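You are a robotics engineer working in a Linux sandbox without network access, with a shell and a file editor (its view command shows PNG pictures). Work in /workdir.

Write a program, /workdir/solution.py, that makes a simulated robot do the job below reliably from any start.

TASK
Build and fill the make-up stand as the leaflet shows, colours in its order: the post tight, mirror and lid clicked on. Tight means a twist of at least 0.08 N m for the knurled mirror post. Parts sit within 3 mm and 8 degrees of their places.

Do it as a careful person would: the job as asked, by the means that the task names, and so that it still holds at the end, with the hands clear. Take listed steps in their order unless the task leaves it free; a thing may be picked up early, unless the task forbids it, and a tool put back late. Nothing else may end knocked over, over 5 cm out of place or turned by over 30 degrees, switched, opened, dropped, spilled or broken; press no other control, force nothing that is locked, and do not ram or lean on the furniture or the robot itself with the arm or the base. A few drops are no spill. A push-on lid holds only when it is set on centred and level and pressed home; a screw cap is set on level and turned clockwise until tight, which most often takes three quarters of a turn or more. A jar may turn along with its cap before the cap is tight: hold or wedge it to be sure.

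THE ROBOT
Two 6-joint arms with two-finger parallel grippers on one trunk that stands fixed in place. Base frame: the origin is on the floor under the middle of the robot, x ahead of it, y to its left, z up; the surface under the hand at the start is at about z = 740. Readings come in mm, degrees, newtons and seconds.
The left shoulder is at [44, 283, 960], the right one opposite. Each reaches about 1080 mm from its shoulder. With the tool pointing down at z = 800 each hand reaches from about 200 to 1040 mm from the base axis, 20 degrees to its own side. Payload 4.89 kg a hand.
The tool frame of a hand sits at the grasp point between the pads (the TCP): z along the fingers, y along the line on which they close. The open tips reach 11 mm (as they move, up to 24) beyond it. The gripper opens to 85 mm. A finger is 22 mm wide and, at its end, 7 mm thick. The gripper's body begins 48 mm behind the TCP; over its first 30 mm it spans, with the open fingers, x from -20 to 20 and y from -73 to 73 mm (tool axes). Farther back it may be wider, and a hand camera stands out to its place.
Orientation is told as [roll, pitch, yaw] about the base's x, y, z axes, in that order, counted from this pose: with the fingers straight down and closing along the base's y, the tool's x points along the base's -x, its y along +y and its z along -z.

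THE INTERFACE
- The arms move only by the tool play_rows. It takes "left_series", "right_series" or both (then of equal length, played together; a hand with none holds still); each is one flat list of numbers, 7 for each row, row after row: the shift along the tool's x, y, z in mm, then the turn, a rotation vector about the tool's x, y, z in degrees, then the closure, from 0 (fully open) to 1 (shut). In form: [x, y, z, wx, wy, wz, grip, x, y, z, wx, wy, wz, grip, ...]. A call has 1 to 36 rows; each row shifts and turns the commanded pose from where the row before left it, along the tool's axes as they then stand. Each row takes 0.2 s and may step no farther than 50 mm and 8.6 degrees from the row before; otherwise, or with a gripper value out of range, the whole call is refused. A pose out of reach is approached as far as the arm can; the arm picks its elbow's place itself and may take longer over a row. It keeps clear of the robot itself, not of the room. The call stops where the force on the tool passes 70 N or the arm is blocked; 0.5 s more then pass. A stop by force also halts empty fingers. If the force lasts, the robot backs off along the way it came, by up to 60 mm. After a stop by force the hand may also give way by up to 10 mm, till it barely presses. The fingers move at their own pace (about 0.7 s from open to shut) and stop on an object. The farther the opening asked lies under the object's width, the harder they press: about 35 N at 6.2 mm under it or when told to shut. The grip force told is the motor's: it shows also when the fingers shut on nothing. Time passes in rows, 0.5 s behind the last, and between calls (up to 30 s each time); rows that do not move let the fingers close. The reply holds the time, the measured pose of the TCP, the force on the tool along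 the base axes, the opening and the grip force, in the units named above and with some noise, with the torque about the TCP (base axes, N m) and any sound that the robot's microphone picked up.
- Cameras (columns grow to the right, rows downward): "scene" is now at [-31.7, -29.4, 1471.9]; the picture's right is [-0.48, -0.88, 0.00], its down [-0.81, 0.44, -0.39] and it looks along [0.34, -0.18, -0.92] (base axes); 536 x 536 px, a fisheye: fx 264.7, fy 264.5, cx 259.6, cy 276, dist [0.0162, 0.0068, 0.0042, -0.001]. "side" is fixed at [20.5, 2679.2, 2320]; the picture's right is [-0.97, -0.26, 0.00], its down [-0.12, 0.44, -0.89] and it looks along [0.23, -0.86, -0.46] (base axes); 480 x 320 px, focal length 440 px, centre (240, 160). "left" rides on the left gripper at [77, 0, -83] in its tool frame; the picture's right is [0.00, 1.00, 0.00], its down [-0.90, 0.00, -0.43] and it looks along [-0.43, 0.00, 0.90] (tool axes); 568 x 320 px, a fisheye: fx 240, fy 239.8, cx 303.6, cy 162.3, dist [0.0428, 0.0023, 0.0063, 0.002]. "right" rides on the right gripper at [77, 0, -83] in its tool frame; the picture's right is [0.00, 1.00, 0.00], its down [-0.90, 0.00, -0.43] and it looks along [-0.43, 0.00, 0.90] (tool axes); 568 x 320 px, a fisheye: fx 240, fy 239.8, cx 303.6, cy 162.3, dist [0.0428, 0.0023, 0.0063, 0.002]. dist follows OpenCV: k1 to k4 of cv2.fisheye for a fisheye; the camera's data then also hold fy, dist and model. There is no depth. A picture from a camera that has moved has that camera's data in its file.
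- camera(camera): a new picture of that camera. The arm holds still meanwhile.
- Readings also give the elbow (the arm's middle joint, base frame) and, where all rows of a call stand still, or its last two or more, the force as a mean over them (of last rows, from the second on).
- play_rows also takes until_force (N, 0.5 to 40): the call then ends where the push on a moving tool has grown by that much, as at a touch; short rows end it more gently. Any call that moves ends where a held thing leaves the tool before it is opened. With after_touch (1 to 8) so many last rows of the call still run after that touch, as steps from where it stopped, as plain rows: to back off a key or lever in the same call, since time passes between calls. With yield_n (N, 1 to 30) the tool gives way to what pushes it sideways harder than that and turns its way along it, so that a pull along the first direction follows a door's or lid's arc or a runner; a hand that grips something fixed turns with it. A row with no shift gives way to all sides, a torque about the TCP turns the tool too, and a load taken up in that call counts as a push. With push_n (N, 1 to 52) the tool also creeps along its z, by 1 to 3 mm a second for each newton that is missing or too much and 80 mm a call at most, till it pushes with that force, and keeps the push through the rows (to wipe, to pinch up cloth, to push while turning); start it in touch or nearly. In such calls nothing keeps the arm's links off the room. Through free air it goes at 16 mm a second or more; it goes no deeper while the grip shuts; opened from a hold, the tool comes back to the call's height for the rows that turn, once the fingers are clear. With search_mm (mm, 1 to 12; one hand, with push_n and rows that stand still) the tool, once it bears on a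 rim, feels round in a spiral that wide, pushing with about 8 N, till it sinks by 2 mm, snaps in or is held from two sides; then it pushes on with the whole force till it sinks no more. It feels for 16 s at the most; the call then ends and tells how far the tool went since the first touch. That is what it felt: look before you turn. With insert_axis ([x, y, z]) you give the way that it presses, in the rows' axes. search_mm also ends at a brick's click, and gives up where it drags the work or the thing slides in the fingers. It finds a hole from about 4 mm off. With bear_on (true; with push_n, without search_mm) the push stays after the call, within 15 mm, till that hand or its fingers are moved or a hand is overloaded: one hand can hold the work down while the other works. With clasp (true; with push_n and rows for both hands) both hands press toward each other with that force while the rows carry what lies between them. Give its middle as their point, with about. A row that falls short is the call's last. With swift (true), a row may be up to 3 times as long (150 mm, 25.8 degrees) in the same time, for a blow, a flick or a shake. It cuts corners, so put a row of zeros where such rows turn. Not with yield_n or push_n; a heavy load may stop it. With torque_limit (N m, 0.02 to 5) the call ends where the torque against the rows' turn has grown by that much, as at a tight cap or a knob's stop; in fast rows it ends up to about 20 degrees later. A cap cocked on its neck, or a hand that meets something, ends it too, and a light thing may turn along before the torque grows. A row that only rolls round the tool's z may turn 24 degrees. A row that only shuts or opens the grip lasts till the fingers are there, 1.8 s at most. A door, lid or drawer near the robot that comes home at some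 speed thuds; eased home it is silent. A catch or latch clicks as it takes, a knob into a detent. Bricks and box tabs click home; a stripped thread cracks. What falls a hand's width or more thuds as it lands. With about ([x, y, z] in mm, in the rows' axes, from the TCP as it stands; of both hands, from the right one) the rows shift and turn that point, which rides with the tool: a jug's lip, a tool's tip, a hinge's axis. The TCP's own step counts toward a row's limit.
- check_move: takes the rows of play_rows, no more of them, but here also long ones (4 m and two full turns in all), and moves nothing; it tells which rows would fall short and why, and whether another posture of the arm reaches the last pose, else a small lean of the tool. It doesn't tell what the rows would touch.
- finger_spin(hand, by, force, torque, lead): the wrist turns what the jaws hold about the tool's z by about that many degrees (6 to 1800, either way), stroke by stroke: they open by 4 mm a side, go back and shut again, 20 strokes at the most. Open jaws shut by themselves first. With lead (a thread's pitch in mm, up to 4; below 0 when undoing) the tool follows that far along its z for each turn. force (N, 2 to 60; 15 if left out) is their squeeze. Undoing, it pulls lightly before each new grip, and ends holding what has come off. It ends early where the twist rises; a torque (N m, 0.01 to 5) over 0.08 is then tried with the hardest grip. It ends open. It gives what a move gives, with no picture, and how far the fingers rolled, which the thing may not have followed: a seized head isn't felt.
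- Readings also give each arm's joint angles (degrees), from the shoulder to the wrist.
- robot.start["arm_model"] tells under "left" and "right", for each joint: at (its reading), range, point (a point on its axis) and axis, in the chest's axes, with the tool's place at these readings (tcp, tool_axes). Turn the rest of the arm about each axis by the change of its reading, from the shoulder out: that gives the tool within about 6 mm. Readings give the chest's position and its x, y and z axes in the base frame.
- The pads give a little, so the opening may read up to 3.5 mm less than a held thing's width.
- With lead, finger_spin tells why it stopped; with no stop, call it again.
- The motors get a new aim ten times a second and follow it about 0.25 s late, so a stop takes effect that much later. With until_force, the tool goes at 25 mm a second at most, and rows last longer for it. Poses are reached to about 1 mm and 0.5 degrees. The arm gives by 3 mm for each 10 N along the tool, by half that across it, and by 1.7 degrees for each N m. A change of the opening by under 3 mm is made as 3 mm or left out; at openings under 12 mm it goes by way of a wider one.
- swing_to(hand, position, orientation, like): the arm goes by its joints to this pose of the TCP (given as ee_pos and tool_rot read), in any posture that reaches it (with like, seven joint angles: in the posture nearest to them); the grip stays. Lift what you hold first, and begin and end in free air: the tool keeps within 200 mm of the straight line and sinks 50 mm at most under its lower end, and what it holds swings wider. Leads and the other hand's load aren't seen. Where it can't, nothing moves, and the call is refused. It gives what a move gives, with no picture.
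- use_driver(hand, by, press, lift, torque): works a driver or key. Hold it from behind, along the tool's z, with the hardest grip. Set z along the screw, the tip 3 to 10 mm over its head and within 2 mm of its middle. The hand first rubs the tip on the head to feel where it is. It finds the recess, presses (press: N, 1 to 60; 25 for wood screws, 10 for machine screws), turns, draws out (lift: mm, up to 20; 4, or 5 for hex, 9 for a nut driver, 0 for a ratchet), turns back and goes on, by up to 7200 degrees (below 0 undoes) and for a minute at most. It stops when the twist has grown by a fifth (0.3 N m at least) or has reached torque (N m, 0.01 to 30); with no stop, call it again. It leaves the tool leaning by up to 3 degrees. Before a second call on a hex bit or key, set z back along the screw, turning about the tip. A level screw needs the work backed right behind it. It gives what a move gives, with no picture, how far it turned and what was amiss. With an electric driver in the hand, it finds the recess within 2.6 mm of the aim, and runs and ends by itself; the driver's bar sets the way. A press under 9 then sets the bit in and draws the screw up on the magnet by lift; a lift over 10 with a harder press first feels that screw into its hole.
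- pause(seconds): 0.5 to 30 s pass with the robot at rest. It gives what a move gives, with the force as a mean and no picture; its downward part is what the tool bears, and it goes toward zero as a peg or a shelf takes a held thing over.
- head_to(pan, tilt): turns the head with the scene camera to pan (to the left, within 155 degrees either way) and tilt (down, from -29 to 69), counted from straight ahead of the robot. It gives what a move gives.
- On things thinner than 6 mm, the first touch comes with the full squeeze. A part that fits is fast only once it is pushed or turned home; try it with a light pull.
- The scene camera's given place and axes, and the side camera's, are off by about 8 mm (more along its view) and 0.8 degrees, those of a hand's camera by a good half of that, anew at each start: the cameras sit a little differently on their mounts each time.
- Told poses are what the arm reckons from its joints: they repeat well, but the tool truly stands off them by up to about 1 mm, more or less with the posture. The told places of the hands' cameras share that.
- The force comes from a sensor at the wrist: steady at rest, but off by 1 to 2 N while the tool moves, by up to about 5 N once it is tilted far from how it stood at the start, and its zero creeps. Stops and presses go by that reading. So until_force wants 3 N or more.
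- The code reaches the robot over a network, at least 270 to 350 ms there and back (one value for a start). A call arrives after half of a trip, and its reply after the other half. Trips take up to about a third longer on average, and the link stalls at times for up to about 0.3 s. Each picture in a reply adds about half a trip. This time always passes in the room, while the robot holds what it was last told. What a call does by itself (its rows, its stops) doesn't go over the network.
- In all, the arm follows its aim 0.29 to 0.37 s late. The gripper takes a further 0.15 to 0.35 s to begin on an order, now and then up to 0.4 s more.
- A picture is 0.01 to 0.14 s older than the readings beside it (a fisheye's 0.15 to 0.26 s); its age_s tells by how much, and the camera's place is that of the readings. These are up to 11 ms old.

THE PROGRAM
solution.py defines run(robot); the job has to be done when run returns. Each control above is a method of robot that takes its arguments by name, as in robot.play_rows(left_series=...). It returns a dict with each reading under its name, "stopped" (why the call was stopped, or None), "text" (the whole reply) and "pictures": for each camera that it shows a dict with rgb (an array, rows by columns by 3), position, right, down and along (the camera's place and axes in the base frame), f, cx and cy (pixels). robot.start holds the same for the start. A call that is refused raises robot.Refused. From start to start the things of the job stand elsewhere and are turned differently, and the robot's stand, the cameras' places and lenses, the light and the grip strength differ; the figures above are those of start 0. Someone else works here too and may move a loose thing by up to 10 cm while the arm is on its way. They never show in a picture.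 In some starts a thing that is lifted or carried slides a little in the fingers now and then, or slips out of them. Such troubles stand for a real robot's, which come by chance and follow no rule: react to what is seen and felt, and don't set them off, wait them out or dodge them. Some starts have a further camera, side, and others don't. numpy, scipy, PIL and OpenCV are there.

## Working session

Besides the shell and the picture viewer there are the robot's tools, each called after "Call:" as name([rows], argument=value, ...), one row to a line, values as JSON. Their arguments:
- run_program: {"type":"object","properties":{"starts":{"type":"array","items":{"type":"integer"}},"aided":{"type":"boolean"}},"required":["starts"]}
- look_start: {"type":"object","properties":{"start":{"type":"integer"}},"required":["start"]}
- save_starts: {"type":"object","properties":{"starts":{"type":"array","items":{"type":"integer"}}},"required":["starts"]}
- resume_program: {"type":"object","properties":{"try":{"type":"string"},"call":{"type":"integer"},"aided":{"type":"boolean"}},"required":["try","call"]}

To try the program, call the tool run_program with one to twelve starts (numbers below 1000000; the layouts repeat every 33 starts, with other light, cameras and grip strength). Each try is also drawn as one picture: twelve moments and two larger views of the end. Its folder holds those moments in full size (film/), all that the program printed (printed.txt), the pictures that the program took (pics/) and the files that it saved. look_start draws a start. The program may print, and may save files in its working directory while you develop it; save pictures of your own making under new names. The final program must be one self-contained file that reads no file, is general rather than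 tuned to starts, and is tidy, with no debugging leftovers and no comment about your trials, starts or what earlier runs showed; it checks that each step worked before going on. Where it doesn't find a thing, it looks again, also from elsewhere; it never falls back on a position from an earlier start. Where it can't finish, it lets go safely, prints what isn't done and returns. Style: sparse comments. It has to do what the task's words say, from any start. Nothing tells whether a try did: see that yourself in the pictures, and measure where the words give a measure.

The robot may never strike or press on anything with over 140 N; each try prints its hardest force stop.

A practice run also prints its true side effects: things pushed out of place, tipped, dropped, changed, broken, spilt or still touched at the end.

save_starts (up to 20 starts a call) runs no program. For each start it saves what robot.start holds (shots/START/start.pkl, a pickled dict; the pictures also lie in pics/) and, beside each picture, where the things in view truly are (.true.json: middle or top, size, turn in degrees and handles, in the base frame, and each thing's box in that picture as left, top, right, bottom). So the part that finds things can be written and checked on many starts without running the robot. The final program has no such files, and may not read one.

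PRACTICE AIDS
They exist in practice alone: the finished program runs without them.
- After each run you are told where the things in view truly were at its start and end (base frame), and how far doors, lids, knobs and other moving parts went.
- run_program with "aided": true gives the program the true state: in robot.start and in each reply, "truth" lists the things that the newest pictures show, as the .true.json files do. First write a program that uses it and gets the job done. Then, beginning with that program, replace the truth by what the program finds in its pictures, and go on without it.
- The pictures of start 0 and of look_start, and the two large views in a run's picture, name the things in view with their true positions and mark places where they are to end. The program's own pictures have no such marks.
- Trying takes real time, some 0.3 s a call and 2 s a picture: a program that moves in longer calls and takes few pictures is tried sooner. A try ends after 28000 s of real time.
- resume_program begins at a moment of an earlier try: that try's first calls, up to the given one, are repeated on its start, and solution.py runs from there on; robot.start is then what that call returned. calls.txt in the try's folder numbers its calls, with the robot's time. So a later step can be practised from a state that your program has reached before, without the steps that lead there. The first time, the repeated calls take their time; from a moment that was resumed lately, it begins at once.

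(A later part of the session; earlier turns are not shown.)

```bash
cd /workdir; cat src/a_geom.py
```

```text
"""Builds and fills the bamboo make-up stand. Lengths are in mm, angles in degrees, poses are 4x4 matrices."""
import collections
import contextlib
import functools
import itertools

import cv2
import numpy as np
from scipy.ndimage import maximum_filter1d
from scipy.spatial import cKDTree
from scipy.spatial.transform import Rotation

TABLE = 740.0
X, Y, Z = np.eye(3)
DOWN = np.diag([-1.0, 1.0, -1.0])
SIDES = {"left": 1, "right": -1}
RANDOM = np.random.default_rng(0)


np.set_printoptions(precision=2, suppress=True, linewidth=200, legacy="1.25")  #D
def log(*words):  #D
    with open("log.txt", "a") as f: print(*words, file=f)  #D
  #D
  #D
KEPT = []  #D
def keep(view, arm, truth=None):  #D
    import pickle  #D
    KEPT.append(dict(truth=truth, held=arm.held and (arm.held.name, arm.held.taken_from), carriers={a.name: b.name for a, b in arm.world.carrier.items()}, side=arm.side, jpg=cv2.imencode(".jpg", view.raw, [1, 97])[1], told=view.told, mount=view.mount.copy(), tool=view.hand.at, width=arm.width, things={n: t.at for n, t in arm.world.things.items()}, lens=(view.focal, view.middle, view.dist)))  #D
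    with open("looks.pkl", "ab") as f: pickle.dump(KEPT.pop(), f)  #D
    KEPT.append(0); log("  look", len(KEPT) - 1, arm.side, arm.reading["time_s"], view.hand.at[:3, 3])  #D
class Trouble(Exception):
    """A step did not work out; the job looks again and retries."""


class NoWay(Trouble):
    """A pose can't be reached."""


class Moved(Trouble):
    """A thing is not where it was."""


# ---------------------------------------------------------------- geometry

def rot(vector):
    return Rotation.from_rotvec(np.radians(vector)).as_matrix()


def turn_of(matrix):
    return np.degrees(Rotation.from_matrix(matrix).as_rotvec())


def pose(position=(0, 0, 0), axes=np.eye(3)):
    result = np.zeros(np.broadcast_shapes(np.shape(position)[:-1], np.shape(axes)[:-2]) + (4, 4))
    result[..., :3, :3], result[..., :3, 3], result[..., 3, 3] = axes, position, 1
    return result


def apply(frame, points):
    return np.asarray(points, float) @ np.swapaxes(frame[..., :3, :3], -1, -2) + (
        frame[..., None, :3, 3] if frame.ndim > 2 else frame[:3, 3])


def shifted(frame, by):
    return pose(frame[..., :3, 3] + by, frame[..., :3, :3])


def standing(x, y, yaw=0.0, z=TABLE):
    return pose((x, y, z), rot(yaw * Z))


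def yaw_of(frame):
    return np.degrees(np.arctan2(frame[1, 0], frame[0, 0]))


def angle(a, b):
    return np.degrees(np.arccos(np.clip(np.sum(a * b, -1), -1, 1)))


def norm(vectors):
    return np.sqrt(np.einsum("...i,...i", vectors, vectors))


def unit(vectors):
    return vectors / (norm(vectors)[..., None] + 1e-12)


def between(a, b, step, turn_step):
    """Poses that lead evenly from a (left out) to b."""
    shift, turn = b[:3, 3] - a[:3, 3], turn_of(a[:3, :3].T @ b[:3, :3])
    count = int(max(1, np.ceil(norm(shift) / step), np.ceil(norm(turn) / turn_step)))
    share = np.arange(1, count + 1)[:, None] / count
    return pose(a[:3, 3] + share * shift, a[:3, :3] @ rot(share * turn))


def through(start, poses, step, turn_step):
    return np.concatenate([between(a, b, step, turn_step) for a, b in zip([start, *poses], poses)])


inv = np.linalg.inv


# ---------------------------------------------------------------- shapes

# Colours as seen from above, relative to the table top.
PALETTE = {
    "table": (0.9, 0.9, 0.9), "white": (1.0, 0.98, 0.95), "black": (0.15, 0.145, 0.135), "hand": (0.12, 0.12, 0.12),
    "bamboo": (0.87, 0.65, 0.34), "walnut": (0.6, 0.4, 0.2), "ebony": (0.21, 0.095, 0.04), "brass": (0.58, 0.39, 0.08),
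    "teal": (0.34, 0.52, 0.46), "red": (0.64, 0.08, 0.09), "orange": (0.78, 0.32, 0.07), "pink": (0.86, 0.45, 0.57),
    "purple": (0.32, 0.15, 0.44), "glass": (0.75, 0.75, 0.75), "cut": (0, 0, 1)}
COLOURS = list(PALETTE)
TINTS = np.array(list(PALETTE.values()))


def box(colour, x, y, z, round_axis=None, soft=False):
    """Each span is a pair of limits, or a half width about zero. Soft edges don't show in pictures."""
    spans = np.array([(-s, s) if np.isscalar(s) else s for s in (x, y, z)], float)
    radial = np.zeros(3) if round_axis is None else 1 - np.eye(3)[round_axis]
    return COLOURS.index(colour), spans.mean(1), np.abs(np.diff(spans)[:, 0]) / 2, radial, soft


def rod(colour, radius, z, x=0.0, y=0.0):
    return box(colour, (x - radius, x + radius), (y - radius, y + radius), z, 2)


class Shape:
    """Boxes and cylinders, less those of the colour "cut"."""

    def __init__(self, *solids):
        self.solids = solids
        self.colour, self.mid, self.half, self.radial, self.soft = map(np.array, zip(*solids))
        self.cut = self.colour == COLOURS.index("cut")
        self.round = self.radial.any(1)
        self.radius = (self.half * self.radial).max(1)
        self.low, self.high = (self.mid - self.half)[~self.cut].min(0), (self.mid + self.half)[~self.cut].max(0)
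        self.centre, self.size = (self.low + self.high) / 2, norm(self.high - self.low) / 2

    def gaps(self, points):
        local = points[..., None, :] - self.mid
        over = np.abs(local) - self.half
        ring = (norm(local * self.radial) - self.radius)[..., None]
        over = np.where(self.radial > 0, ring, over)
        outside = np.sqrt((np.maximum(over, 0) ** 2 * (1 - self.radial / 2)).sum(-1))
        return outside + np.minimum(over.max(-1), 0)

    def distance(self, points):
        gaps = self.gaps(points)
        return np.maximum(gaps[..., ~self.cut].min(-1), -gaps[..., self.cut].min(-1, initial=1e9))

    def colour_at(self, points):
        return self.colour[~self.cut][self.gaps(points)[..., ~self.cut].argmin(-1)]

    def cast(self, eye, rays):
        """Depth, surface normal and colour where each ray first meets the shape."""
        origin, slope = eye - self.mid, 1 / np.where(np.abs(rays) < 1e-9, 1e-9, rays).T[:, None]
        middle, spread = -origin.T[..., None] * slope, self.half.T[..., None] * np.abs(slope)
        if self.round.any():
            a, b = self.radial @ rays.T ** 2 + 1e-12, origin * self.radial @ rays.T
            square = b * b - a * ((origin ** 2 * self.radial).sum(1) - self.radius ** 2)[:, None]
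            middle = np.where(self.radial.T[..., None], -b / a, middle)
            spread = np.where(self.radial.T[..., None], np.sign(square) * np.sqrt(np.abs(square)) / a, spread)
        enter, leave = middle - spread, middle + spread
        near, far = enter.max(0), leave.min(0)
        depth = np.where(self.cut[:, None], far, near)
        solid = (near < far) & (depth > 0)
        if self.cut.any():
            within = (near[:, None] < depth + 1e-4) & (far[:, None] > depth + 1e-4)
            solid &= within[~self.cut].any(0) & ~within[self.cut].any(0)
        depth = np.where(solid, depth, np.inf)
        ray, first = np.arange(len(rays)), depth.argmin(0)
        depth, cut = depth[first, ray], self.cut[first]
        face = np.where(cut, leave[:, first, ray].argmin(0), enter[:, first, ray].argmax(0))
        axes = np.where(self.radial[first, face][:, None], self.radial[first], np.eye(3)[face])
        normal = unit((origin[first] + rays * np.minimum(depth, 1e4)[:, None]) * axes)
        return depth, np.where(cut[:, None], -normal, normal), self.colour[np.where(cut, 0, first)]

    def edges(self):
        """Points along the sharp edges, and the edges' directions."""
        points, tangents = [], []
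        for mid, half, radial, radius in itertools.compress(zip(self.mid, self.half, self.radial, self.radius), ~self.soft):
            for i in range(3):
                along, u, v = np.roll(np.eye(3), -i, 0)
                if not radius:
                    line = np.arange(0.8 - half[i], half[i] - 0.5, 1.2)[:, None] * along
                    for a, b in itertools.product((-1, 1), repeat=2):
                        points.append(mid + half * (a * u + b * v) + line)
                        tangents.append(np.tile(along, (len(line), 1)))
                elif not radial[i]:
                    phase = np.linspace(0, 2 * np.pi, int(5 * radius), endpoint=False)[:, None]
                    for a in (-1, 1):
                        points.append(mid + a * half * along + radius * (np.cos(phase) * u + np.sin(phase) * v))
                        tangents.append(np.cos(phase) * v - np.sin(phase) * u)
        points, tangents = np.vstack(points), np.vstack(tangents)
        keep = np.abs(self.distance(points)) < 0.05
        return points[keep], tangents[keep]

    def outline(self, eye):
        """The sharp edges and the cylinders' flanks as seen from a point."""
        points, tangents = [self.edges[0]], [self.edges[1]]
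        for i in np.flatnonzero(self.round & ~self.cut):
            along, to_eye, radius = 1 - self.radial[i], (eye - self.mid[i]) * self.radial[i], self.radius[i]
            cosine = radius / max(norm(to_eye), 1e-6)
            if cosine < 0.8:
                line = np.arange(0.8 - self.half[i] @ along, self.half[i] @ along - 0.5, 1.2)[:, None] * along
                for sine in np.sqrt(1 - cosine ** 2) * np.array([-1, 1]):
                    points.append(self.mid[i] + line + radius * (
                        cosine * unit(to_eye) + sine * np.cross(along, unit(to_eye))))
                    tangents.append(np.tile(along, (len(line), 1)))
        return np.vstack(points), np.vstack(tangents)

    def uncut(self):
        return Shape(*itertools.compress(self.solids, ~self.cut))

    @functools.cache
    def skin(self, step):
        """Points about a step apart on the outer faces, with their normals."""
        points, normals = [], []
        for i in np.flatnonzero(~self.cut):
            half, radial = self.half[i], self.radial[i]
            grid = np.stack(np.meshgrid(*[np.linspace(-1, 1, int(np.ceil(2 * h / step)) + 1) for h in half]), -1)
            grid = grid[np.abs(grid).max(-1) == 1]
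            normal = np.trunc(grid)
            if self.round[i]:
                ring = unit(grid * radial) * np.abs(grid * radial).max(1, keepdims=True)
                grid, normal = grid * (1 - radial) + ring, normal * (1 - radial) + ring * (norm(ring) > 0.999)[:, None]
            points.append(self.mid[i] + grid * half)
            normals.append(unit(normal))
        points, normals = np.vstack(points), np.vstack(normals)
        keep = self.distance(points + 0.3 * normals) > 0.1
        keep &= self.distance(points) < 0.05
        return points[keep], normals[keep]


PLATE, FRAME_DEPTH, FRAME_Y, STUD_Y, RING_Y = 14.0, 16.0, -30.0, 50.0, 40.0
COLUMNS, ROWS = (-54, -18, 18, 54), {"polish": FRAME_Y + 18, "lipstick": FRAME_Y - 18}
PLAN, PLAN_SCALE = Shape(box("bamboo", 63.5, (13, 81), (-0.2, 0))), 127 / 280
LEAFLET, CARTON = Shape(box("glass", (-340, 90), (0, 330), (-20, 0))), Shape(box("glass", (0, 150), 700, (0, 200)))
SHAPES = {
    "base": Shape(
        box("bamboo", 140, 75, (0, 12.3)), box("bamboo", 138, 73, (12, PLATE), soft=True),
        box("bamboo", 77, (FRAME_Y - 41, FRAME_Y + 41), (PLATE, 29.7)), box("cut", 70, (FRAME_Y - 34, FRAME_Y + 34), (PLATE, 70)),
        box("cut", 73, (FRAME_Y - 2.5, FRAME_Y + 2.5), (PLATE, 70)),
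        *[box("cut", (x - 2.5, x + 2.5), (FRAME_Y - 37, FRAME_Y + 37), (PLATE, 70)) for x in (-36, 0, 36)],
        *[rod("bamboo", 28.5, (PLATE, 20.3), x, RING_Y) for x in (-108, 108)],
        *[rod("cut", 24.7, (PLATE, 60), x, RING_Y) for x in (-108, 108)], rod("brass", 4, (PLATE, 24), 0, STUD_Y)),
    "rack": Shape(
        box("walnut", 85, 85, (0, 8)), rod("walnut", 5, (8, 19), 55, -30),
        *[box("walnut", (x - 29, x + 29), (y + s * 2.5, y + s * 5.5), (8, 14))
          for x, y in ((0, 65), (-40, 20), (-40, -25), (-40, -68)) for s in (-1, 1)]),
    "long divider": Shape(box("ebony", 72.5, 2, (0, 30)), *[box("cut", (x - 2.5, x + 2.5), 3, (15, 31)) for x in (-36, 0, 36)]),
    "short divider": Shape(box("ebony", 36.5, 2, (0, 30)), box("cut", 2.5, 3, (-1, 15))),
    "post": Shape(rod("brass", 16, (0, 12)), rod("brass", 8.3, (12, 61)), rod("brass", 5, (61, 73))),
    "mirror": Shape(rod("brass", 9, (0, 19)), box("brass", 45, 5.7, (17, 107), 1), box("glass", 42, 5.8, (20, 104), 1, True)),
    "cup": Shape(rod("black", 23.9, (0, 85)), rod("cut", 22, (3, 120))),
    "pot": Shape(rod("teal", 24, (0, 55)), rod("cut", 22.3, (3, 90))),
    "lid": Shape(rod("bamboo", 21, (0, 5.5)), rod("bamboo", 24.2, (5.5, 10)), rod("bamboo", 8.7, (10, 24.8)))}
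HUES = ("red", "orange", "pink", "purple")
for hue in HUES:
    SHAPES[hue + " polish"] = Shape(rod(hue, 13.9, (0, 33.3)), rod(hue, 8.2, (33.3, 39)), rod("white", 8, (39, 71.5)),
                                    rod(hue, 5.6, (71.5, 72)))
    SHAPES[hue + " lipstick"] = Shape(rod("brass", 10.3, (0, 24.8)), rod(hue, 10.35, (24.8, 71)))


def tip_reach(width):
    """How far the finger tips stand beyond the TCP."""
    return np.sqrt(57 ** 2 - (width / 2 - 5.9) ** 2) - 32.7


@functools.cache
def hand_shape(width):
    tip, pad = tip_reach(width), width / 2
    solids = [box("hand", 20, 36, (-78, -48)), rod("hand", 40, (-140, -78)), box("hand", (40, 98), 22, (-112, -88))]
    for s in (-1, 1):
        solids += [box("hand", 11, (s * pad, s * (pad + 7)), (tip - 42, tip)),
                   box("hand", 9, (s * (pad + 7), s * (pad + 12)), (tip - 42, tip - 9)),
                   box("hand", 14, (s * (pad + 1), s * (pad + 32)), (tip - 58, tip - 40))]
        for share in (0.25, 0.6):
            inner, outer, z = pad + share * (8 - pad), pad + 38 + share * (32 - pad), tip - 52 - share * (tip + 32)
            solids.append(box("hand", 19, (s * inner, s * outer), (z - 10, z + 10)))
    return Shape(*solids)


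class Thing:
    def __init__(self, name, shape, at=None):
        self.name, self.shape, self.at = name, shape, at
        self.last_seen = self.taken_from = None

    def lose(self):
        self.last_seen, self.at = self.centre, None

    @property
    def centre(self):
        return apply(self.at, self.shape.centre)

    def distance(self, points):
        return self.shape.distance(apply(inv(self.at), points))


def cast(things, eye, rays):
    """Depth, normal, colour and thing number of what each ray meets; the table is number -1."""
    depth = np.where(rays[:, 2] < -1e-3, (TABLE - eye[2]) / np.minimum(rays[:, 2], -1e-3), 1e4)
    normal, colour, owner = np.tile(Z, (len(rays), 1)), np.zeros(len(rays), int), np.full(len(rays), -1)
    for i, thing in enumerate(things):
        to_centre, axes = thing.centre - eye, thing.at[:3, :3]
        near = np.flatnonzero(to_centre @ to_centre - np.maximum(rays @ to_centre, 0) ** 2 < thing.shape.size ** 2)
        if len(near):
            hit, facing, tint = thing.shape.cast((eye - thing.at[:3, 3]) @ axes, rays[near] @ axes)
            first = hit < depth[near]
            near = near[first]
            depth[near], normal[near], colour[near], owner[near] = hit[first], facing[first] @ axes.T, tint[first], i
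    return depth, normal, colour, owner


def clearance(points, radii, things, cap=25.0, table_factor=1):
    """For each set of points, its least distance from the table and the things."""
    least = np.minimum(table_factor * ((points[..., 2] - radii).min(-1) - TABLE), cap)
    sets, radii = np.repeat(np.arange(len(points)), len(radii)), np.tile(radii, len(points))
    points = points.reshape(-1, 3)
    for thing in things:
        half = np.abs(thing.at[:3, :3]) @ (thing.shape.high - thing.shape.low) / 2 + cap
        near = np.flatnonzero(np.abs(points[:, 1] - thing.centre[1]) < half[1] + radii)
        near = near[(np.abs(points[near] - thing.centre) < half + radii[near, None]).all(1)]
        for chunk in np.array_split(near, len(near) // 20000 + 1):
            np.minimum.at(least, sets[chunk], thing.distance(points[chunk]) - radii[chunk])
    return least
```

```bash
cd /workdir; cat src/f_job.py
```

```text
# ---------------------------------------------------------------- the robot's skills

SURVEY = ((600, 330, 1020, 0, 85), (620, 60, 1020, 0, 55), (790, 150, 980, 90, 85), (830, 400, 980, -90, 30))
FOUND, SURE = 0.3, 0.45
MOVED = 7
TWIST, PITCH = 0.14, 1.25


class Worker:
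    def __init__(self, robot):
        self.world = World()
        self.arms = [Arm(robot, side, self.world) for side in SIDES]
        self.arms[0].other, self.arms[1].other = self.arms[::-1]

    def holder(self):
        return next((arm for arm in self.arms if arm.held), None)

    def survey(self):
        views = []
        for arm, (x, y, z, yaw, opening) in itertools.product(self.arms, SURVEY):
            arm.opening = opening
            arm.move(tool_pose((x, y * SIDES[arm.side], z), yaw * SIDES[arm.side]))
            views.append(arm.look())
        return views

    def look_round(self, arm, spot, height):
        """Pictures of a spot from three sides."""
        arm.opening, views = arm.opening if arm.held else 85, []
        for yaw in (80, 0, -80):
            tool = tool_pose((*spot[:2], height), yaw + yaw_of(np.c_[spot - arm.shoulder]))
            for rise in (0, 40, 80):
                with contextlib.suppress(NoWay):
                    arm.move(arm.within_reach(shifted(tool, 15 * tool[:3, 0] + rise * Z)))
                    views.append(arm.look())
                    break
        return views

    def calibrate(self, arm):
        """Measures how the arm's camera sits on its mount, from close views of the base."""
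        base = self.world.base
        for _ in range(3):
            views = self.look_round(arm, base.centre, 865)
            if views and max(self.track(view, base) for view in views[::-1][:1] + views[:1]) < MOVED:
                self.world.calibrate(views, (4, 3, 2, 2))
                log("mount", arm.side, arm.mount[:3, 3], turn_of(arm.mount[:3, :3]), base.at[:3, 3])  #D
                return

    def find(self, thing, guesses=()):
        """Looks for a thing round where it was last seen, then over the whole table, then all round the base."""
        world, tumbled = self.world, thing not in (self.world.base, self.world.rack)

        def look_at(spot):
            for _ in range(3):
                views = self.look_round(self.holder() or self.arms[int(spot[1] < 0)], spot, 930)
                rating = world.locate(thing, views, (spot, 300), tumbled, guesses) if views else 0
                if rating < FOUND or norm((thing.centre - spot)[:2]) < 70:
                    break
                spot = thing.centre
            if rating > SURE:
                self.review(views, thing)
            return rating > SURE

        spot = thing.last_seen if thing.at is None else thing.centre
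        if spot is not None and look_at(spot):
            return
        if not self.holder():
            if world.locate(thing, self.survey(), None, tumbled, guesses) > FOUND / 2 and look_at(thing.centre):
                return
            if any(look_at(apply(world.base.at, (x, y, 0))) for x in (-130, 130) for y in (-90, 90)):
                return
        if tumbled:
            thing.at = None
        raise Trouble(f"the {thing.name} can't be found")

    def review(self, views, culprit):
        """Notes what else has been knocked out of place."""
        world = self.world
        for thing in filter(is_round, world.scene(culprit)):
            if norm(thing.centre - culprit.centre) < 250 and world.colour_score(thing, views) < -0.2:
                log("knocked", thing.name, world.colour_score(thing, views))  #D
                before = thing.at
                if world.locate(thing, views, (thing.centre, 250), True, [before]) < SURE:
                    thing.at = before
                elif mismatch(thing, thing.at, before)[0] > 4:
                    world.carrier.pop(thing, None)

    def track(self, view, thing):
        """Brings a thing's pose up to date from a close view, and gives how far that moved it."""
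        world, before = self.world, thing.at
        world.put(thing, best_nudge(view, world.scene(), world.group(thing)) @ before)
        rating = world.refine(thing, [view], reaches=(4, 2, 2))
        log("  track", thing.name, round(rating, 2), (thing.at - before)[:3, 3])  #D
        if rating < SURE:
            seen = thing.at
            if world.locate(thing, [view], (thing.centre, 130)) < max(rating + 0.2, SURE):
                world.put(thing, seen)
                if rating < FOUND:
                    self.find(thing, [before])
        world.check_mouth(thing, [view])
        return norm((thing.at - before)[:3, 3])

    def watch(self, view, thing):
        if self.track(view, self.world.carrier.get(thing, thing)) > MOVED:
            raise Moved(f"the {thing.name} is not where it was")

    def close_on(self, arm, thing, grasp):
        """Goes the last bit to a grasp and shuts the fingers."""
        tool = thing.at @ grasp.tool
        if arm.go(tool, step=3, until_force=6):
            if norm((arm.at - tool)[:3, 3]) > 4:
                raise Trouble(f"the fingers met something on their way to the {thing.name}")
            arm.go(shifted(arm.aim, 0.8 * Z))
        arm.grip(grasp.width - 7)
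        slip = (inv(tool) @ arm.at)[:3, 3]
        log("  gripped", arm.width, slip, arm.force)  #D
        if not max(grasp.width - 4, 2) < arm.width < grasp.width + 2.5:
            arm.grip(grasp.width + ENTER_GAP)
            raise Trouble(f"the fingers missed the {thing.name}")
        arm.grasp = grasp.tool @ pose(slip * (1, 0, 1))

    def take_hold(self, thing, way):
        arm, tool = way.arm, thing.at @ way.grasp.tool
        tips = apply(tool, (0, 0, tip_reach(way.grasp.width)))[2]
        rise = backwards(tool) * max(35, apply(thing.at, thing.shape.skin(12)[0])[:, 2].max() + 15 - tips)
        arm.opening = way.grasp.width + ENTER_GAP
        log("pick", thing.name, arm.side, round(way.cost, 1), "tilt", round(angle(tool[:3, 2], -Z)), "yaw", round(yaw_of(tool[:3, :3] @ DOWN)), tool[:3, 3])  #D
        arm.move(arm.within_reach(shifted(tool, rise)))
        self.watch(arm.look(), thing)
        arm.go(shifted(thing.at @ way.grasp.tool, 0.8 * rise))
        self.close_on(arm, thing, way.grasp)

    def pick(self, thing, way):
        self.take_hold(thing, way)
        self.world.carrier.pop(thing, None)
        way.arm.held, thing.taken_from = thing, thing.at
        way.arm.back_off(25)

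    def slide(self, carrier, site):
        way = plan(self.arms, carrier, carrier.at, site)
        if not way:
            raise Trouble(f"the {carrier.name} can't be taken hold of")
        self.take_hold(carrier, way)
        arm = way.arm
        arm.play(between(carrier.at, site, 5, 2) @ arm.grasp, until_force=20)
        self.world.put(carrier, arm.at @ inv(arm.grasp))
        self.world.put(carrier, standing(*carrier.at[:2, 3], yaw_of(carrier.at)))
        arm.grip(way.grasp.width + ENTER_GAP)
        arm.back_off(60)
        self.track(arm.look(), carrier)

    def hand_over(self, thing, give, meeting, take):
        giver, taker = give.arm, take.arm
        self.pick(thing, give)
        giver.move(meeting @ giver.grasp)
        taker.opening = take.grasp.width + ENTER_GAP
        log("handover", giver.aim[:3, 2], (meeting @ take.grasp.tool)[:3, 2])  #D
        try:
            taker.move(thing.at @ take.grasp.tool @ pose(-55 * Z))
            view, before = taker.look(), thing.at
            fit([view], [thing, giver.hand], [([thing], giver.at, (2, 2, 2, 2, 3, 2))], (7, 5, 3, 2))
            log("  held out", round(support([view], [thing, giver.hand], [thing]), 2), (thing.at - before)[:3, 3], turn_of(thing.at[:3, :3] @ before[:3, :3].T))  #D
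            taker.go(thing.at @ take.grasp.tool @ pose(-40 * Z))
            self.close_on(taker, thing, take.grasp)
        except Trouble:
            taker.go(taker.aim @ pose(-50 * Z), step=10)
            taker.park()
            raise
        giver.release(give.grasp.width + ENTER_GAP)
        taker.held, thing.taken_from = thing, thing.at
        giver.go(giver.aim @ pose(-70 * Z), step=10)
        giver.park()

    def sight(self, arm, seat):
        """Measures the seat and the thing in the hand in one picture, and gives how far the thing has slid."""
        world, thing, view = self.world, arm.held, arm.look()
        if seat.anchor:
            self.watch(view, seat.anchor)
            if seat.anchor in world.carrier:
                world.refine(seat.anchor, [view], (1, 1, 0.01, 0.01, 0.01, 0.01), (4, 2, 2))
        before, points = thing.at, thing.shape.skin(12)[0]
        world.locate_in_hand(thing, view)
        arm.grasp = inv(thing.at) @ arm.at
        return norm(apply(thing.at, points) - apply(before, points)).max()

    def hover(self, arm, seat, steepest):
        """Brings the held thing over its seat, and gives the turn in which it is to go in."""
        thing = arm.held
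        for _ in range(3):
            costs = hold_costs(arm, thing, seat.at, Grasp(arm.grasp, arm.width, 0), LEAVE_GAP, steepest)
            if costs.min() == np.inf:
                raise NoWay(f"the {thing.name} can't be put there as it is held")
            costs += angle((seat.at @ turns_of(thing) @ arm.grasp)[:, :3, 0], arm.aim[:3, 0]) / 200
            turn = turns_of(thing)[costs.argmin()]
            log("place", thing.name, arm.side, round(costs.min(), 1), "yaw", round(yaw_of((seat.at @ turn @ arm.grasp)[:3, :3] @ DOWN)), seat.at[:3, 3])  #D
            arm.move(shifted(seat.at @ turn @ arm.grasp, (seat.entry + SAG + 8) * Z))
            if self.sight(arm, seat) < 5:
                arm.go(shifted(seat.at @ turn @ arm.grasp, (seat.entry + 7) * Z), step=3, until_force=6)
                if self.sight(arm, seat) < 3:
                    return turn
        raise Trouble(f"the {thing.name} keeps sliding in the fingers")

    def place(self, arm, seat, steepest=STEEPEST):
        thing, width = arm.held, arm.width
        turn = self.hover(arm, seat, steepest)
        if seat.anchor and kind(thing) == "divider":
            self.slot_in(arm, seat.at @ turn, seat.entry > FRAME_DEPTH)
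        else:
            home = seat.at @ turn @ arm.grasp
            arm.settle(shifted(home, (seat.entry + 4) * Z))
            self.sink(arm, home, min((seat.entry + seat.catch) / 2, seat.catch + 6) if seat.anchor else 12)
        threaded = seat.anchor and kind(thing) == "post"
        if threaded:
            self.screw(arm)
        fast = threaded or not seat.catch or self.click(arm, 7)
        arm.release(width + LEAVE_GAP)
        thing.at = seat.at @ turn
        arm.back_off(45)
        if not fast:
            self.push_home(arm, thing)

    def touch_down(self, arm, home, force=4):
        """Lowers the hand till it bears, and gives how far above home that is."""
        if not arm.go(shifted(arm.aim, -((arm.aim - home)[2, 3] + 30) * Z), step=1.2, until_force=force):
            raise Trouble("the hand finds no support")
        log("  lowered", (inv(home) @ arm.at)[:3, 3])  #D
        return (arm.at - home)[2, 3]

    def sink(self, arm, home, limit):
        """Lowers the held thing till it bears, and feels for the way in if that is too high up."""
        if self.touch_down(arm, home) > limit:
            arm.play(np.array([arm.aim] * 2), push_n=9, search_mm=4, insert_axis=(-Z @ arm.aim[:3, :3]).tolist())
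            if (arm.at - home)[2, 3] > limit:
                raise Trouble(f"the {arm.held.name} does not go in")

    def wipe(self, arm, goal, stations):
        """Leads the held divider through stations, each reached in so many rows.

        A station gives the heights of the near and the far end over the frame, the shifts along and across,
        and how wide the divider wipes along, across, and with its far end."""
        half, end = arm.held.shape.high[0], np.sign(arm.grasp[0, 0])
        counts, *columns = np.array(stations, float).T
        rows = np.arange(1, counts.sum() + 1)
        near, far, along, across, *widths = (np.interp(rows, np.cumsum(counts), column) for column in columns)
        stir, sway, swing = (width * np.sin(2 * np.pi * rows / period) for width, period in zip(widths, (12, 14, 17)))
        shifts = np.c_[end * (along + stir), across + sway + swing / 2, FRAME_DEPTH + (near + far) / 2]
        turns = np.degrees(end * np.c_[0 * rows, far - near, -swing] / (2 * half))
        if arm.play(goal @ pose(shifts, rot(turns)) @ arm.grasp, until_force=18):
            raise Trouble(f"the {arm.held.name} does not go in")

    def slot_in(self, arm, goal, crossing):
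        """Levels a divider on the frame beside its grooves, then starts it in one end first."""
        if crossing:
            self.wipe(arm, goal, [(0, 21, 21, 0, 0, 0, 0, 0), (6, 18, 18, 0, 8, 2.6, 0, 0), (48, 10, 10, 0, 8, 2.6, 0, 0),
                                  (48, 7, 7, 0, 8, 0.3, 0, 0)])
        else:
            self.wipe(arm, goal, [(0, 7, 7, 0, 0, 0, 0, 0), (6, 7, 7, 0, 8, 0, 0, 0)])
        slid = self.touch_down(arm, goal @ pose(FRAME_DEPTH * Z) @ arm.grasp, 12)
        if not -2.5 < slid < 9:
            raise Trouble(f"the {arm.held.name} does not bear on the frame")
        arm.grasp = pose(slid * Z) @ arm.grasp
        back, push = (0, 0) if crossing else (-2, 2.2)
        self.wipe(arm, goal, [(0, 2, 2, 0, 8, 0, 0, 0), (3, 2, 2, 0, 8, 0, 0, 0), (10, 1, 5, back, 0, 0, 0, 0),
                              (4, 0.5, 5, back, 0, 0, 2, 0), (28, -2.5, 2.5, back, 0, 0, 2, 0), (14, -3, 2, push, 0, 0, 1.5, 0),
                              (20, -3, 1.5, push, 0, 0, 0.3, 0), (8, -3, 0.3, push, 0, 0.5, 0.3, 1.2),
                              (52, -4.5, -4.5, push, 0, 1.1, 0.4, 2), (5, -5, -5, push * 0.8, 0, 0, 0, 0)])
        if self.touch_down(arm, goal @ arm.grasp) > 2:
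            raise Trouble(f"the {arm.held.name} does not go in")

    def click(self, arm, steps):
        """Presses down, a little harder with each step, and tells whether a snap was heard."""
        arm.heard = ""
        for _ in range(steps):
            arm.go(shifted(arm.aim, -2 * Z), step=1)
            log("  press", arm.at[:3, 3], arm.force)  #D
            if "snap" in arm.heard or arm.force[2] > 42:
                break
        arm.go(shifted(arm.aim, (arm.at - arm.aim)[2, 3] * Z), step=2)
        return "snap" in arm.heard

    def push_home(self, arm, thing):
        """Presses on a part's top with the shut fingers, which can push harder than they can hold."""
        top = pose(apply(thing.at, thing.shape.high * Z), arm.aim[:3, :3]) @ pose(-tip_reach(0) * Z)
        arm.go(shifted(top, 22 * Z), step=8)
        arm.grip(0)
        self.touch_down(arm, top)
        fast = self.click(arm, 14)
        arm.back_off(30)
        if not fast:
            raise Trouble(f"the {thing.name} does not click on")

    def screw(self, arm):
        arm.held = None
        for _ in range(3):
            arm.call("finger_spin", hand=arm.side, by=1300, force=20, torque=TWIST, lead=PITCH)
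            if "torque asked for" in arm.reading["text"]:
                return
        raise Trouble("the post does not get tight")
```

```bash
cd /workdir; cat src/g_job.py; cat x_div.py
```

```text
# ---------------------------------------------------------------- the job

class Job(Worker):
    def __init__(self, robot):
        super().__init__(robot)
        self.seats, self.rack_home, self.arranged, self.misses = {}, None, False, 0

    def take_stock(self):
        world, views = self.world, self.survey()
        world.table = Table(views)
        for carrier in world.base, world.rack:
            world.locate(carrier, views)
            world.calibrate(views, (8, 5, 3, 2))
        ratings = {thing: world.locate(thing, views) for thing in world.things.values() if thing.at is None}
        world.calibrate(views, (4, 3, 2))
        log("table", world.table.__dict__)  #D
        self.lay_out(world.read_leaflet(views))
        for thing, rating in ratings.items():
            if rating < FOUND:
                self.find(thing)
        for arm in self.arms[::-1]:
            self.calibrate(arm)

    def lay_out(self, orders):
        """The parts' places, in the order of the leaflet's steps."""
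        things, base = self.world.things, self.world.base
        seats = {"long divider": Seat(standing(0, FRAME_Y, 0, PLATE), base, FRAME_DEPTH)}
        for name, x in zip(("first", "second", "third"), (0, -36, 36)):
            seats[name + " short divider"] = Seat(standing(x, FRAME_Y, 90, PLATE), base, 30)
        seats["post"] = Seat(standing(0, STUD_Y, 0, PLATE), base, 10, 4)
        seats["mirror"] = Seat(standing(0, STUD_Y, 0, PLATE + 62.5), base, 13, 3)
        seats["cup"] = Seat(standing(-108, RING_Y, 0, PLATE), base, 6)
        seats["pot"] = Seat(standing(108, RING_Y, 0, PLATE), base, 6)
        seats["lid"] = Seat(standing(0, 0, 0, 50), things["pot"], 5, 1.5)
        for row, y in ROWS.items():
            for hue, x in zip(orders[row], COLUMNS):
                seats[f"{hue} {row}"] = Seat(standing(x, y, 0, PLATE), base, 30)
        self.seats = {things[name]: seat for name, seat in seats.items()}

    @staticmethod
    def steepest(thing):
        return 5 if kind(thing) == "post" else 35

    def fittings(self):
        """For each part and grasp, the tool poses on the base that put it in among the parts before it."""
        base, fittings = self.world.base, {}
        stand = [Thing(base.name, base.shape, standing(0, 0))]
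        for thing, seat in self.seats.items():
            at, fittings[thing] = stand[0 if seat.anchor is base else -1].at @ seat.offset, []
            for grasp in grasps_of(thing):
                if angle(grasp.tool[:3, 2], -Z) < self.steepest(thing) and grasp.cost < 1.2:
                    tools = at @ turns_of(thing) @ grasp.tool
                    points, radii = hand_points(round(grasp.width + LEAVE_GAP))
                    clear = clearance(apply(tools, points), radii, stand) > 1.5
                    fittings[thing].append((grasp, inv(stand[0].at) @ tools[clear]))
            stand.append(Thing(thing.name, thing.shape, at))
        return fittings

    def fitters(self, thing):
        """The arms that can reach a part's place."""
        tools = self.world.base.at @ np.concatenate([tools for _, tools in self.fittings[thing]])
        return [arm for arm in self.arms if effort(arm, tools).min() < np.inf]

    def make_room(self, carrier, needs):
        for _ in range(6):
            site, blockers = best_site(self.world, self.arms, carrier, needs)
            if np.allclose(site, carrier.at):
                return
            way = [Thing(carrier.name, carrier.shape, at) for at in between(carrier.at, site, 30, 10)]
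            for blocker in blockers:
                if not self.restage(blocker, self.arms, keep_out=way):
                    raise Trouble(f"the {blocker.name} can't be moved out of the way")
            self.slide(carrier, site)

    def arrange(self):
        """Slides the rack and the base, where that is needed, to where the arms can work on them."""
        world, arms, parts = self.world, self.arms, self.undone()
        if self.holder():
            self.put_down(self.holder())
        for part in parts:
            if part.at is None:
                self.recover(part)
        racked = [thing for thing in parts if world.carrier.get(thing) is world.rack]
        if racked:
            before = world.rack.at
            self.make_room(world.rack, [(inv(world.rack.at) @ thing.at @ np.concatenate(
                [turns_of(thing) @ grasp.tool for grasp, _ in self.fittings[thing]]), dict.fromkeys(arms, 0)) for thing in racked])
            if self.rack_home is None and not np.allclose(before, world.rack.at):
                self.rack_home = before
        needs = []
        for thing in parts:
            ways = {arm: [tools for grasp, tools in self.fittings[thing]
                          if hold_costs(arm, thing, thing.at, grasp, ENTER_GAP).min() < np.inf] for arm in arms}
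            if thing in racked and any(ways.values()):
                taker = max(arms, key=lambda arm: len(ways[arm]))
                needs.append((np.concatenate(ways[taker]), {taker: 0, taker.other: np.inf}))
            else:
                needs.append((np.concatenate([tools for _, tools in self.fittings[thing]]),
                              {arm: 0 if ways[arm] else 3 for arm in arms}))
        self.make_room(world.base, needs)
        self.arranged = True

    def stagings(self, thing, users, keep_out, tilts):
        yaws = {0: (0,)} if is_round(thing) else {}
        for spot, tilt in itertools.product(itertools.islice(free_spots(self.world, thing, users, keep_out), 6), tilts):
            for yaw in yaws.get(tilt, range(0, 360 if tilt else 180, 45)):
                yield resting(thing, spot, yaw, tilt)

    def put_down(self, arm):
        """Frees a hand by setting what it holds on the table."""
        thing = arm.held
        for tilts in (0,), RESTS[kind(thing)]:
            for at in self.stagings(thing, self.fitters(thing) or self.arms, (), tilts):
                with contextlib.suppress(NoWay):
                    return self.place(arm, Seat(at))
        raise Trouble(f"there is no place to put the {thing.name} down")

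    def restage(self, thing, users, goal=None, keep_out=()):
        """Moves a thing to where, and turns it to how, one of the users can take it on to the goal; tells if it could."""
        def onward(at):
            return goal is None or plan(users, thing, at, goal, self.steepest(thing))

        def carry(at):
            way = plan(self.arms, thing, thing.at, at)
            if way:
                self.pick(thing, way)
                self.place(way.arm, Seat(at))
            return way

        upright = [at for at in itertools.islice(filter(onward, self.stagings(thing, users, keep_out, (0,))), 4)]
        if any(map(carry, upright)):
            return True
        if upright and is_round(thing) and kind(thing) != "lid":
            for at in self.stagings(thing, users, keep_out, (max(RESTS[kind(thing)][:2]),)):
                if plan(self.arms, thing, at, upright[0]) and carry(at):
                    return True
        for at, giver in itertools.product([goal][:goal is not None] + upright[:1], self.arms):
            handover = plan_handover(giver, thing, at, self.steepest(thing))
            if handover:
                self.hand_over(thing, *handover)
                if at is not goal:
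                    self.place(giver.other, Seat(at))
                return True
        return False

    def clear_around(self, thing):
        """Moves the nearest loose thing away from a part or from its place."""
        world, spots = self.world, np.array([thing.centre, self.seats[thing].at[:3, 3]])
        loose = world.scene(thing, world.base, world.rack, *world.carrier)
        keep_out = [Thing("spot", Shape(rod("table", 90, (0, 1))), standing(*spot[:2])) for spot in spots]
        for other in sorted(loose, key=lambda other: other.distance(spots).min()):
            if other.distance(spots).min() < 110 and self.restage(other, self.arms, keep_out=keep_out):
                return
        raise Trouble(f"the {thing.name} can't be taken")

    def undone(self):
        return [thing for thing in self.seats if self.world.carrier.get(thing) is not self.world.base]

    def sits(self, thing, views):
        """Whether the pictures show a part in its place."""
        world, seat = self.world, self.seats[thing]
        edges = world.refine(thing, views, SETTLED, (4, 3, 2))
        world.check_mouth(thing, views)
        off, colours = apply(inv(seat.at) @ thing.at, thing.shape.centre) - thing.shape.centre, world.colour_score(thing, views)
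        log("  seated", thing.name, round(edges, 2), round(colours, 2), off, round(mismatch(thing, thing.at, seat.at)[1], 1))  #D
        return edges + colours / 2 > 0.1 and norm(off * (1, 1, 0.7)) < 2.6 and mismatch(thing, thing.at, seat.at)[1] < 6

    def approve(self, thing, views):
        """Counts a part as done if it is seen in its place, at a second look if need be."""
        world, at = self.world, thing.at
        world.carrier[thing] = world.base
        if not self.sits(thing, views):
            thing.at = at
            views = self.look_round(self.arms[int(thing.centre[1] < 0)], thing.centre, 880) or views
            world.refine(world.base, views)
            if not self.sits(thing, views):
                del world.carrier[thing]
                self.find(thing, [thing.at])
                return
        if kind(thing) in ("divider", "post", "mirror"):
            thing.at = min(self.seats[thing].at @ turns_of(thing), key=lambda at: np.abs(at - thing.at).sum())

    def recover(self, thing):
        """Finds a part that has fallen. One that has dropped neatly into its place may stay there."""
        seat = self.seats[thing]
        self.find(thing, [at for at in (thing.taken_from, seat.at) if at is not None])
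        if thing is self.undone()[0] and not seat.catch and np.all(np.less(mismatch(thing, thing.at, seat.at), (2, 4))):
            self.approve(thing, self.look_round(self.arms[int(thing.centre[1] < 0)], thing.centre, 880))

    def advance(self, thing):
        """Takes one step towards having a part in its place."""
        world, seat, arm = self.world, self.seats[thing], self.holder()
        if arm and (arm.held is not thing or self.misses >= (1 if kind(thing) == "divider" else 2)):
            self.misses = 0
            return self.put_down(arm)
        for part in self.undone():
            if part.at is None:
                return self.recover(part)
        if not arm:
            way = plan(self.arms, thing, thing.at, seat.at, self.steepest(thing))
            if not way:
                return self.prepare(thing)
            self.pick(thing, way)
            arm, self.misses = way.arm, 0
        try:
            self.place(arm, seat, self.steepest(thing))
        except NoWay:
            return self.put_down(arm) if arm.held else None
        view = arm.look()
        self.track(view, world.base)
        self.approve(thing, [view])

    def prepare(self, thing):
        """Does something about a part that no arm can take straight to its place."""
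        racked, goal = self.world.carrier.get(thing) is self.world.rack, self.seats[thing]
        if racked or not self.fitters(thing):
            self.arrange()
            if plan(self.arms, thing, thing.at, goal.at, self.steepest(thing)):
                return
        if racked or not self.restage(thing, self.fitters(thing), goal.at):
            self.clear_around(thing)

    def persist(self, step, finished):
        """Repeats a step, whatever goes wrong in it, till it is finished."""
        for arm in self.arms:
            arm.barred = []
        for _ in range(20):
            if finished():
                return
            try:
                step()
            except Trouble as trouble:
                log("TROUBLE", trouble)  #D
                self.misses += not isinstance(trouble, Moved)
                self.withdraw()
        raise Trouble("a step keeps failing")

    def withdraw(self):
        for arm in self.arms:
            if arm.aim[2, 3] < TABLE + 200:
                with contextlib.suppress(Trouble):
                    arm.back_off(30)

    def inspect(self):
        """Looks the whole stand over once more."""
        world, base = self.world, self.world.base
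        views = self.look_round(self.arms[int(base.centre[1] < 0)], apply(base.at, (0, FRAME_Y, 0)), 900)
        world.refine(base, views)
        for thing in self.seats:
            self.approve(thing, views)

    def build(self):
        world = self.world
        self.take_stock()
        self.persist(self.arrange, lambda: self.arranged)
        for _ in range(3):
            for part in self.seats:
                self.persist(lambda: self.advance(self.undone()[0]), lambda: part not in self.undone())
            self.inspect()
            if not self.undone():
                break
        if self.rack_home is not None:
            self.persist(lambda: self.slide(world.rack, self.rack_home),
                         lambda: mismatch(world.rack, world.rack.at, self.rack_home)[0] < 15)

    def leave(self):
        """Sets down whatever is still held and takes the hands away."""
        for arm in self.arms:
            with contextlib.suppress(Trouble):
                if arm.held:
                    self.put_down(arm)
            with contextlib.suppress(Trouble):
                if arm.held:
                    arm.go(shifted(arm.aim, -250 * Z), step=4, until_force=4)
                    arm.release(arm.width + LEAVE_GAP)
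                    arm.back_off(60)
                arm.park()


def run(robot):
    job = Job(robot)
    try:
        job.build()
    except Trouble as trouble:
        print("Stopped:", trouble)
    finally:
        job.leave()
    if job.undone() or not job.seats:
        print("Not done:", ", ".join(thing.name for thing in job.undone()) or "the whole stand")


def run(robot):
    job = Job(robot); world = job.world
    job.take_stock(); job.persist(job.arrange, lambda: job.arranged)
    rng = np.random.default_rng(int(robot.start["left_ee_pos"][0]))
    parts = list(job.seats); out = []
    for thing, trials in zip(parts, (4, 4, 4, 4)):
        seat = job.seats[thing]
        for k in range(trials):
            try:
                arm = job.holder()
                if not arm:
                    if thing.at is None: job.recover(thing)
                    way = plan(job.arms, thing, thing.at, seat.at, 35)
                    if not way: job.prepare(thing); continue
                    job.pick(thing, way); arm = way.arm
                turn = job.hover(arm, seat, 35)
                e = rng.uniform(-1, 1, 3) * (1.5, 1, 0.5)
                slide, piv = (rng.uniform(0, 3), rng.uniform(-3, 3)) if k % 2 else (0, 0)
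                true = arm.grasp
                arm.grasp = true @ pose(12 * Z) @ pose(slide * Z, rot(piv * Y)) @ pose(-12 * Z)
                try:
                    job.slot_in(arm, seat.at @ turn @ standing(*e, 0), seat.entry > FRAME_DEPTH); res = "ok"
                except Trouble as t:
                    res = str(t)
                log("TRIAL", thing.name, res, e, round(slide, 1), round(piv, 1), arm.grasp[0, 3].round())
                out.append("+" if res == "ok" else "-")
                if arm.held:
                    arm.grasp = true @ pose(12 * Z) @ pose(axes=rot(piv * Y)) @ pose(-12 * Z)
                    arm.go(shifted(arm.aim, 8 * Z), step=2); arm.back_off(30)
                    if res != "ok" or k == 1: job.put_down(arm)
            except Trouble as t:
                log("TROUBLE", t); job.withdraw()
        job.misses = 0
        job.persist(lambda: job.advance(job.undone()[0]), lambda: thing not in job.undone())
    print("".join(out)); job.leave()
```

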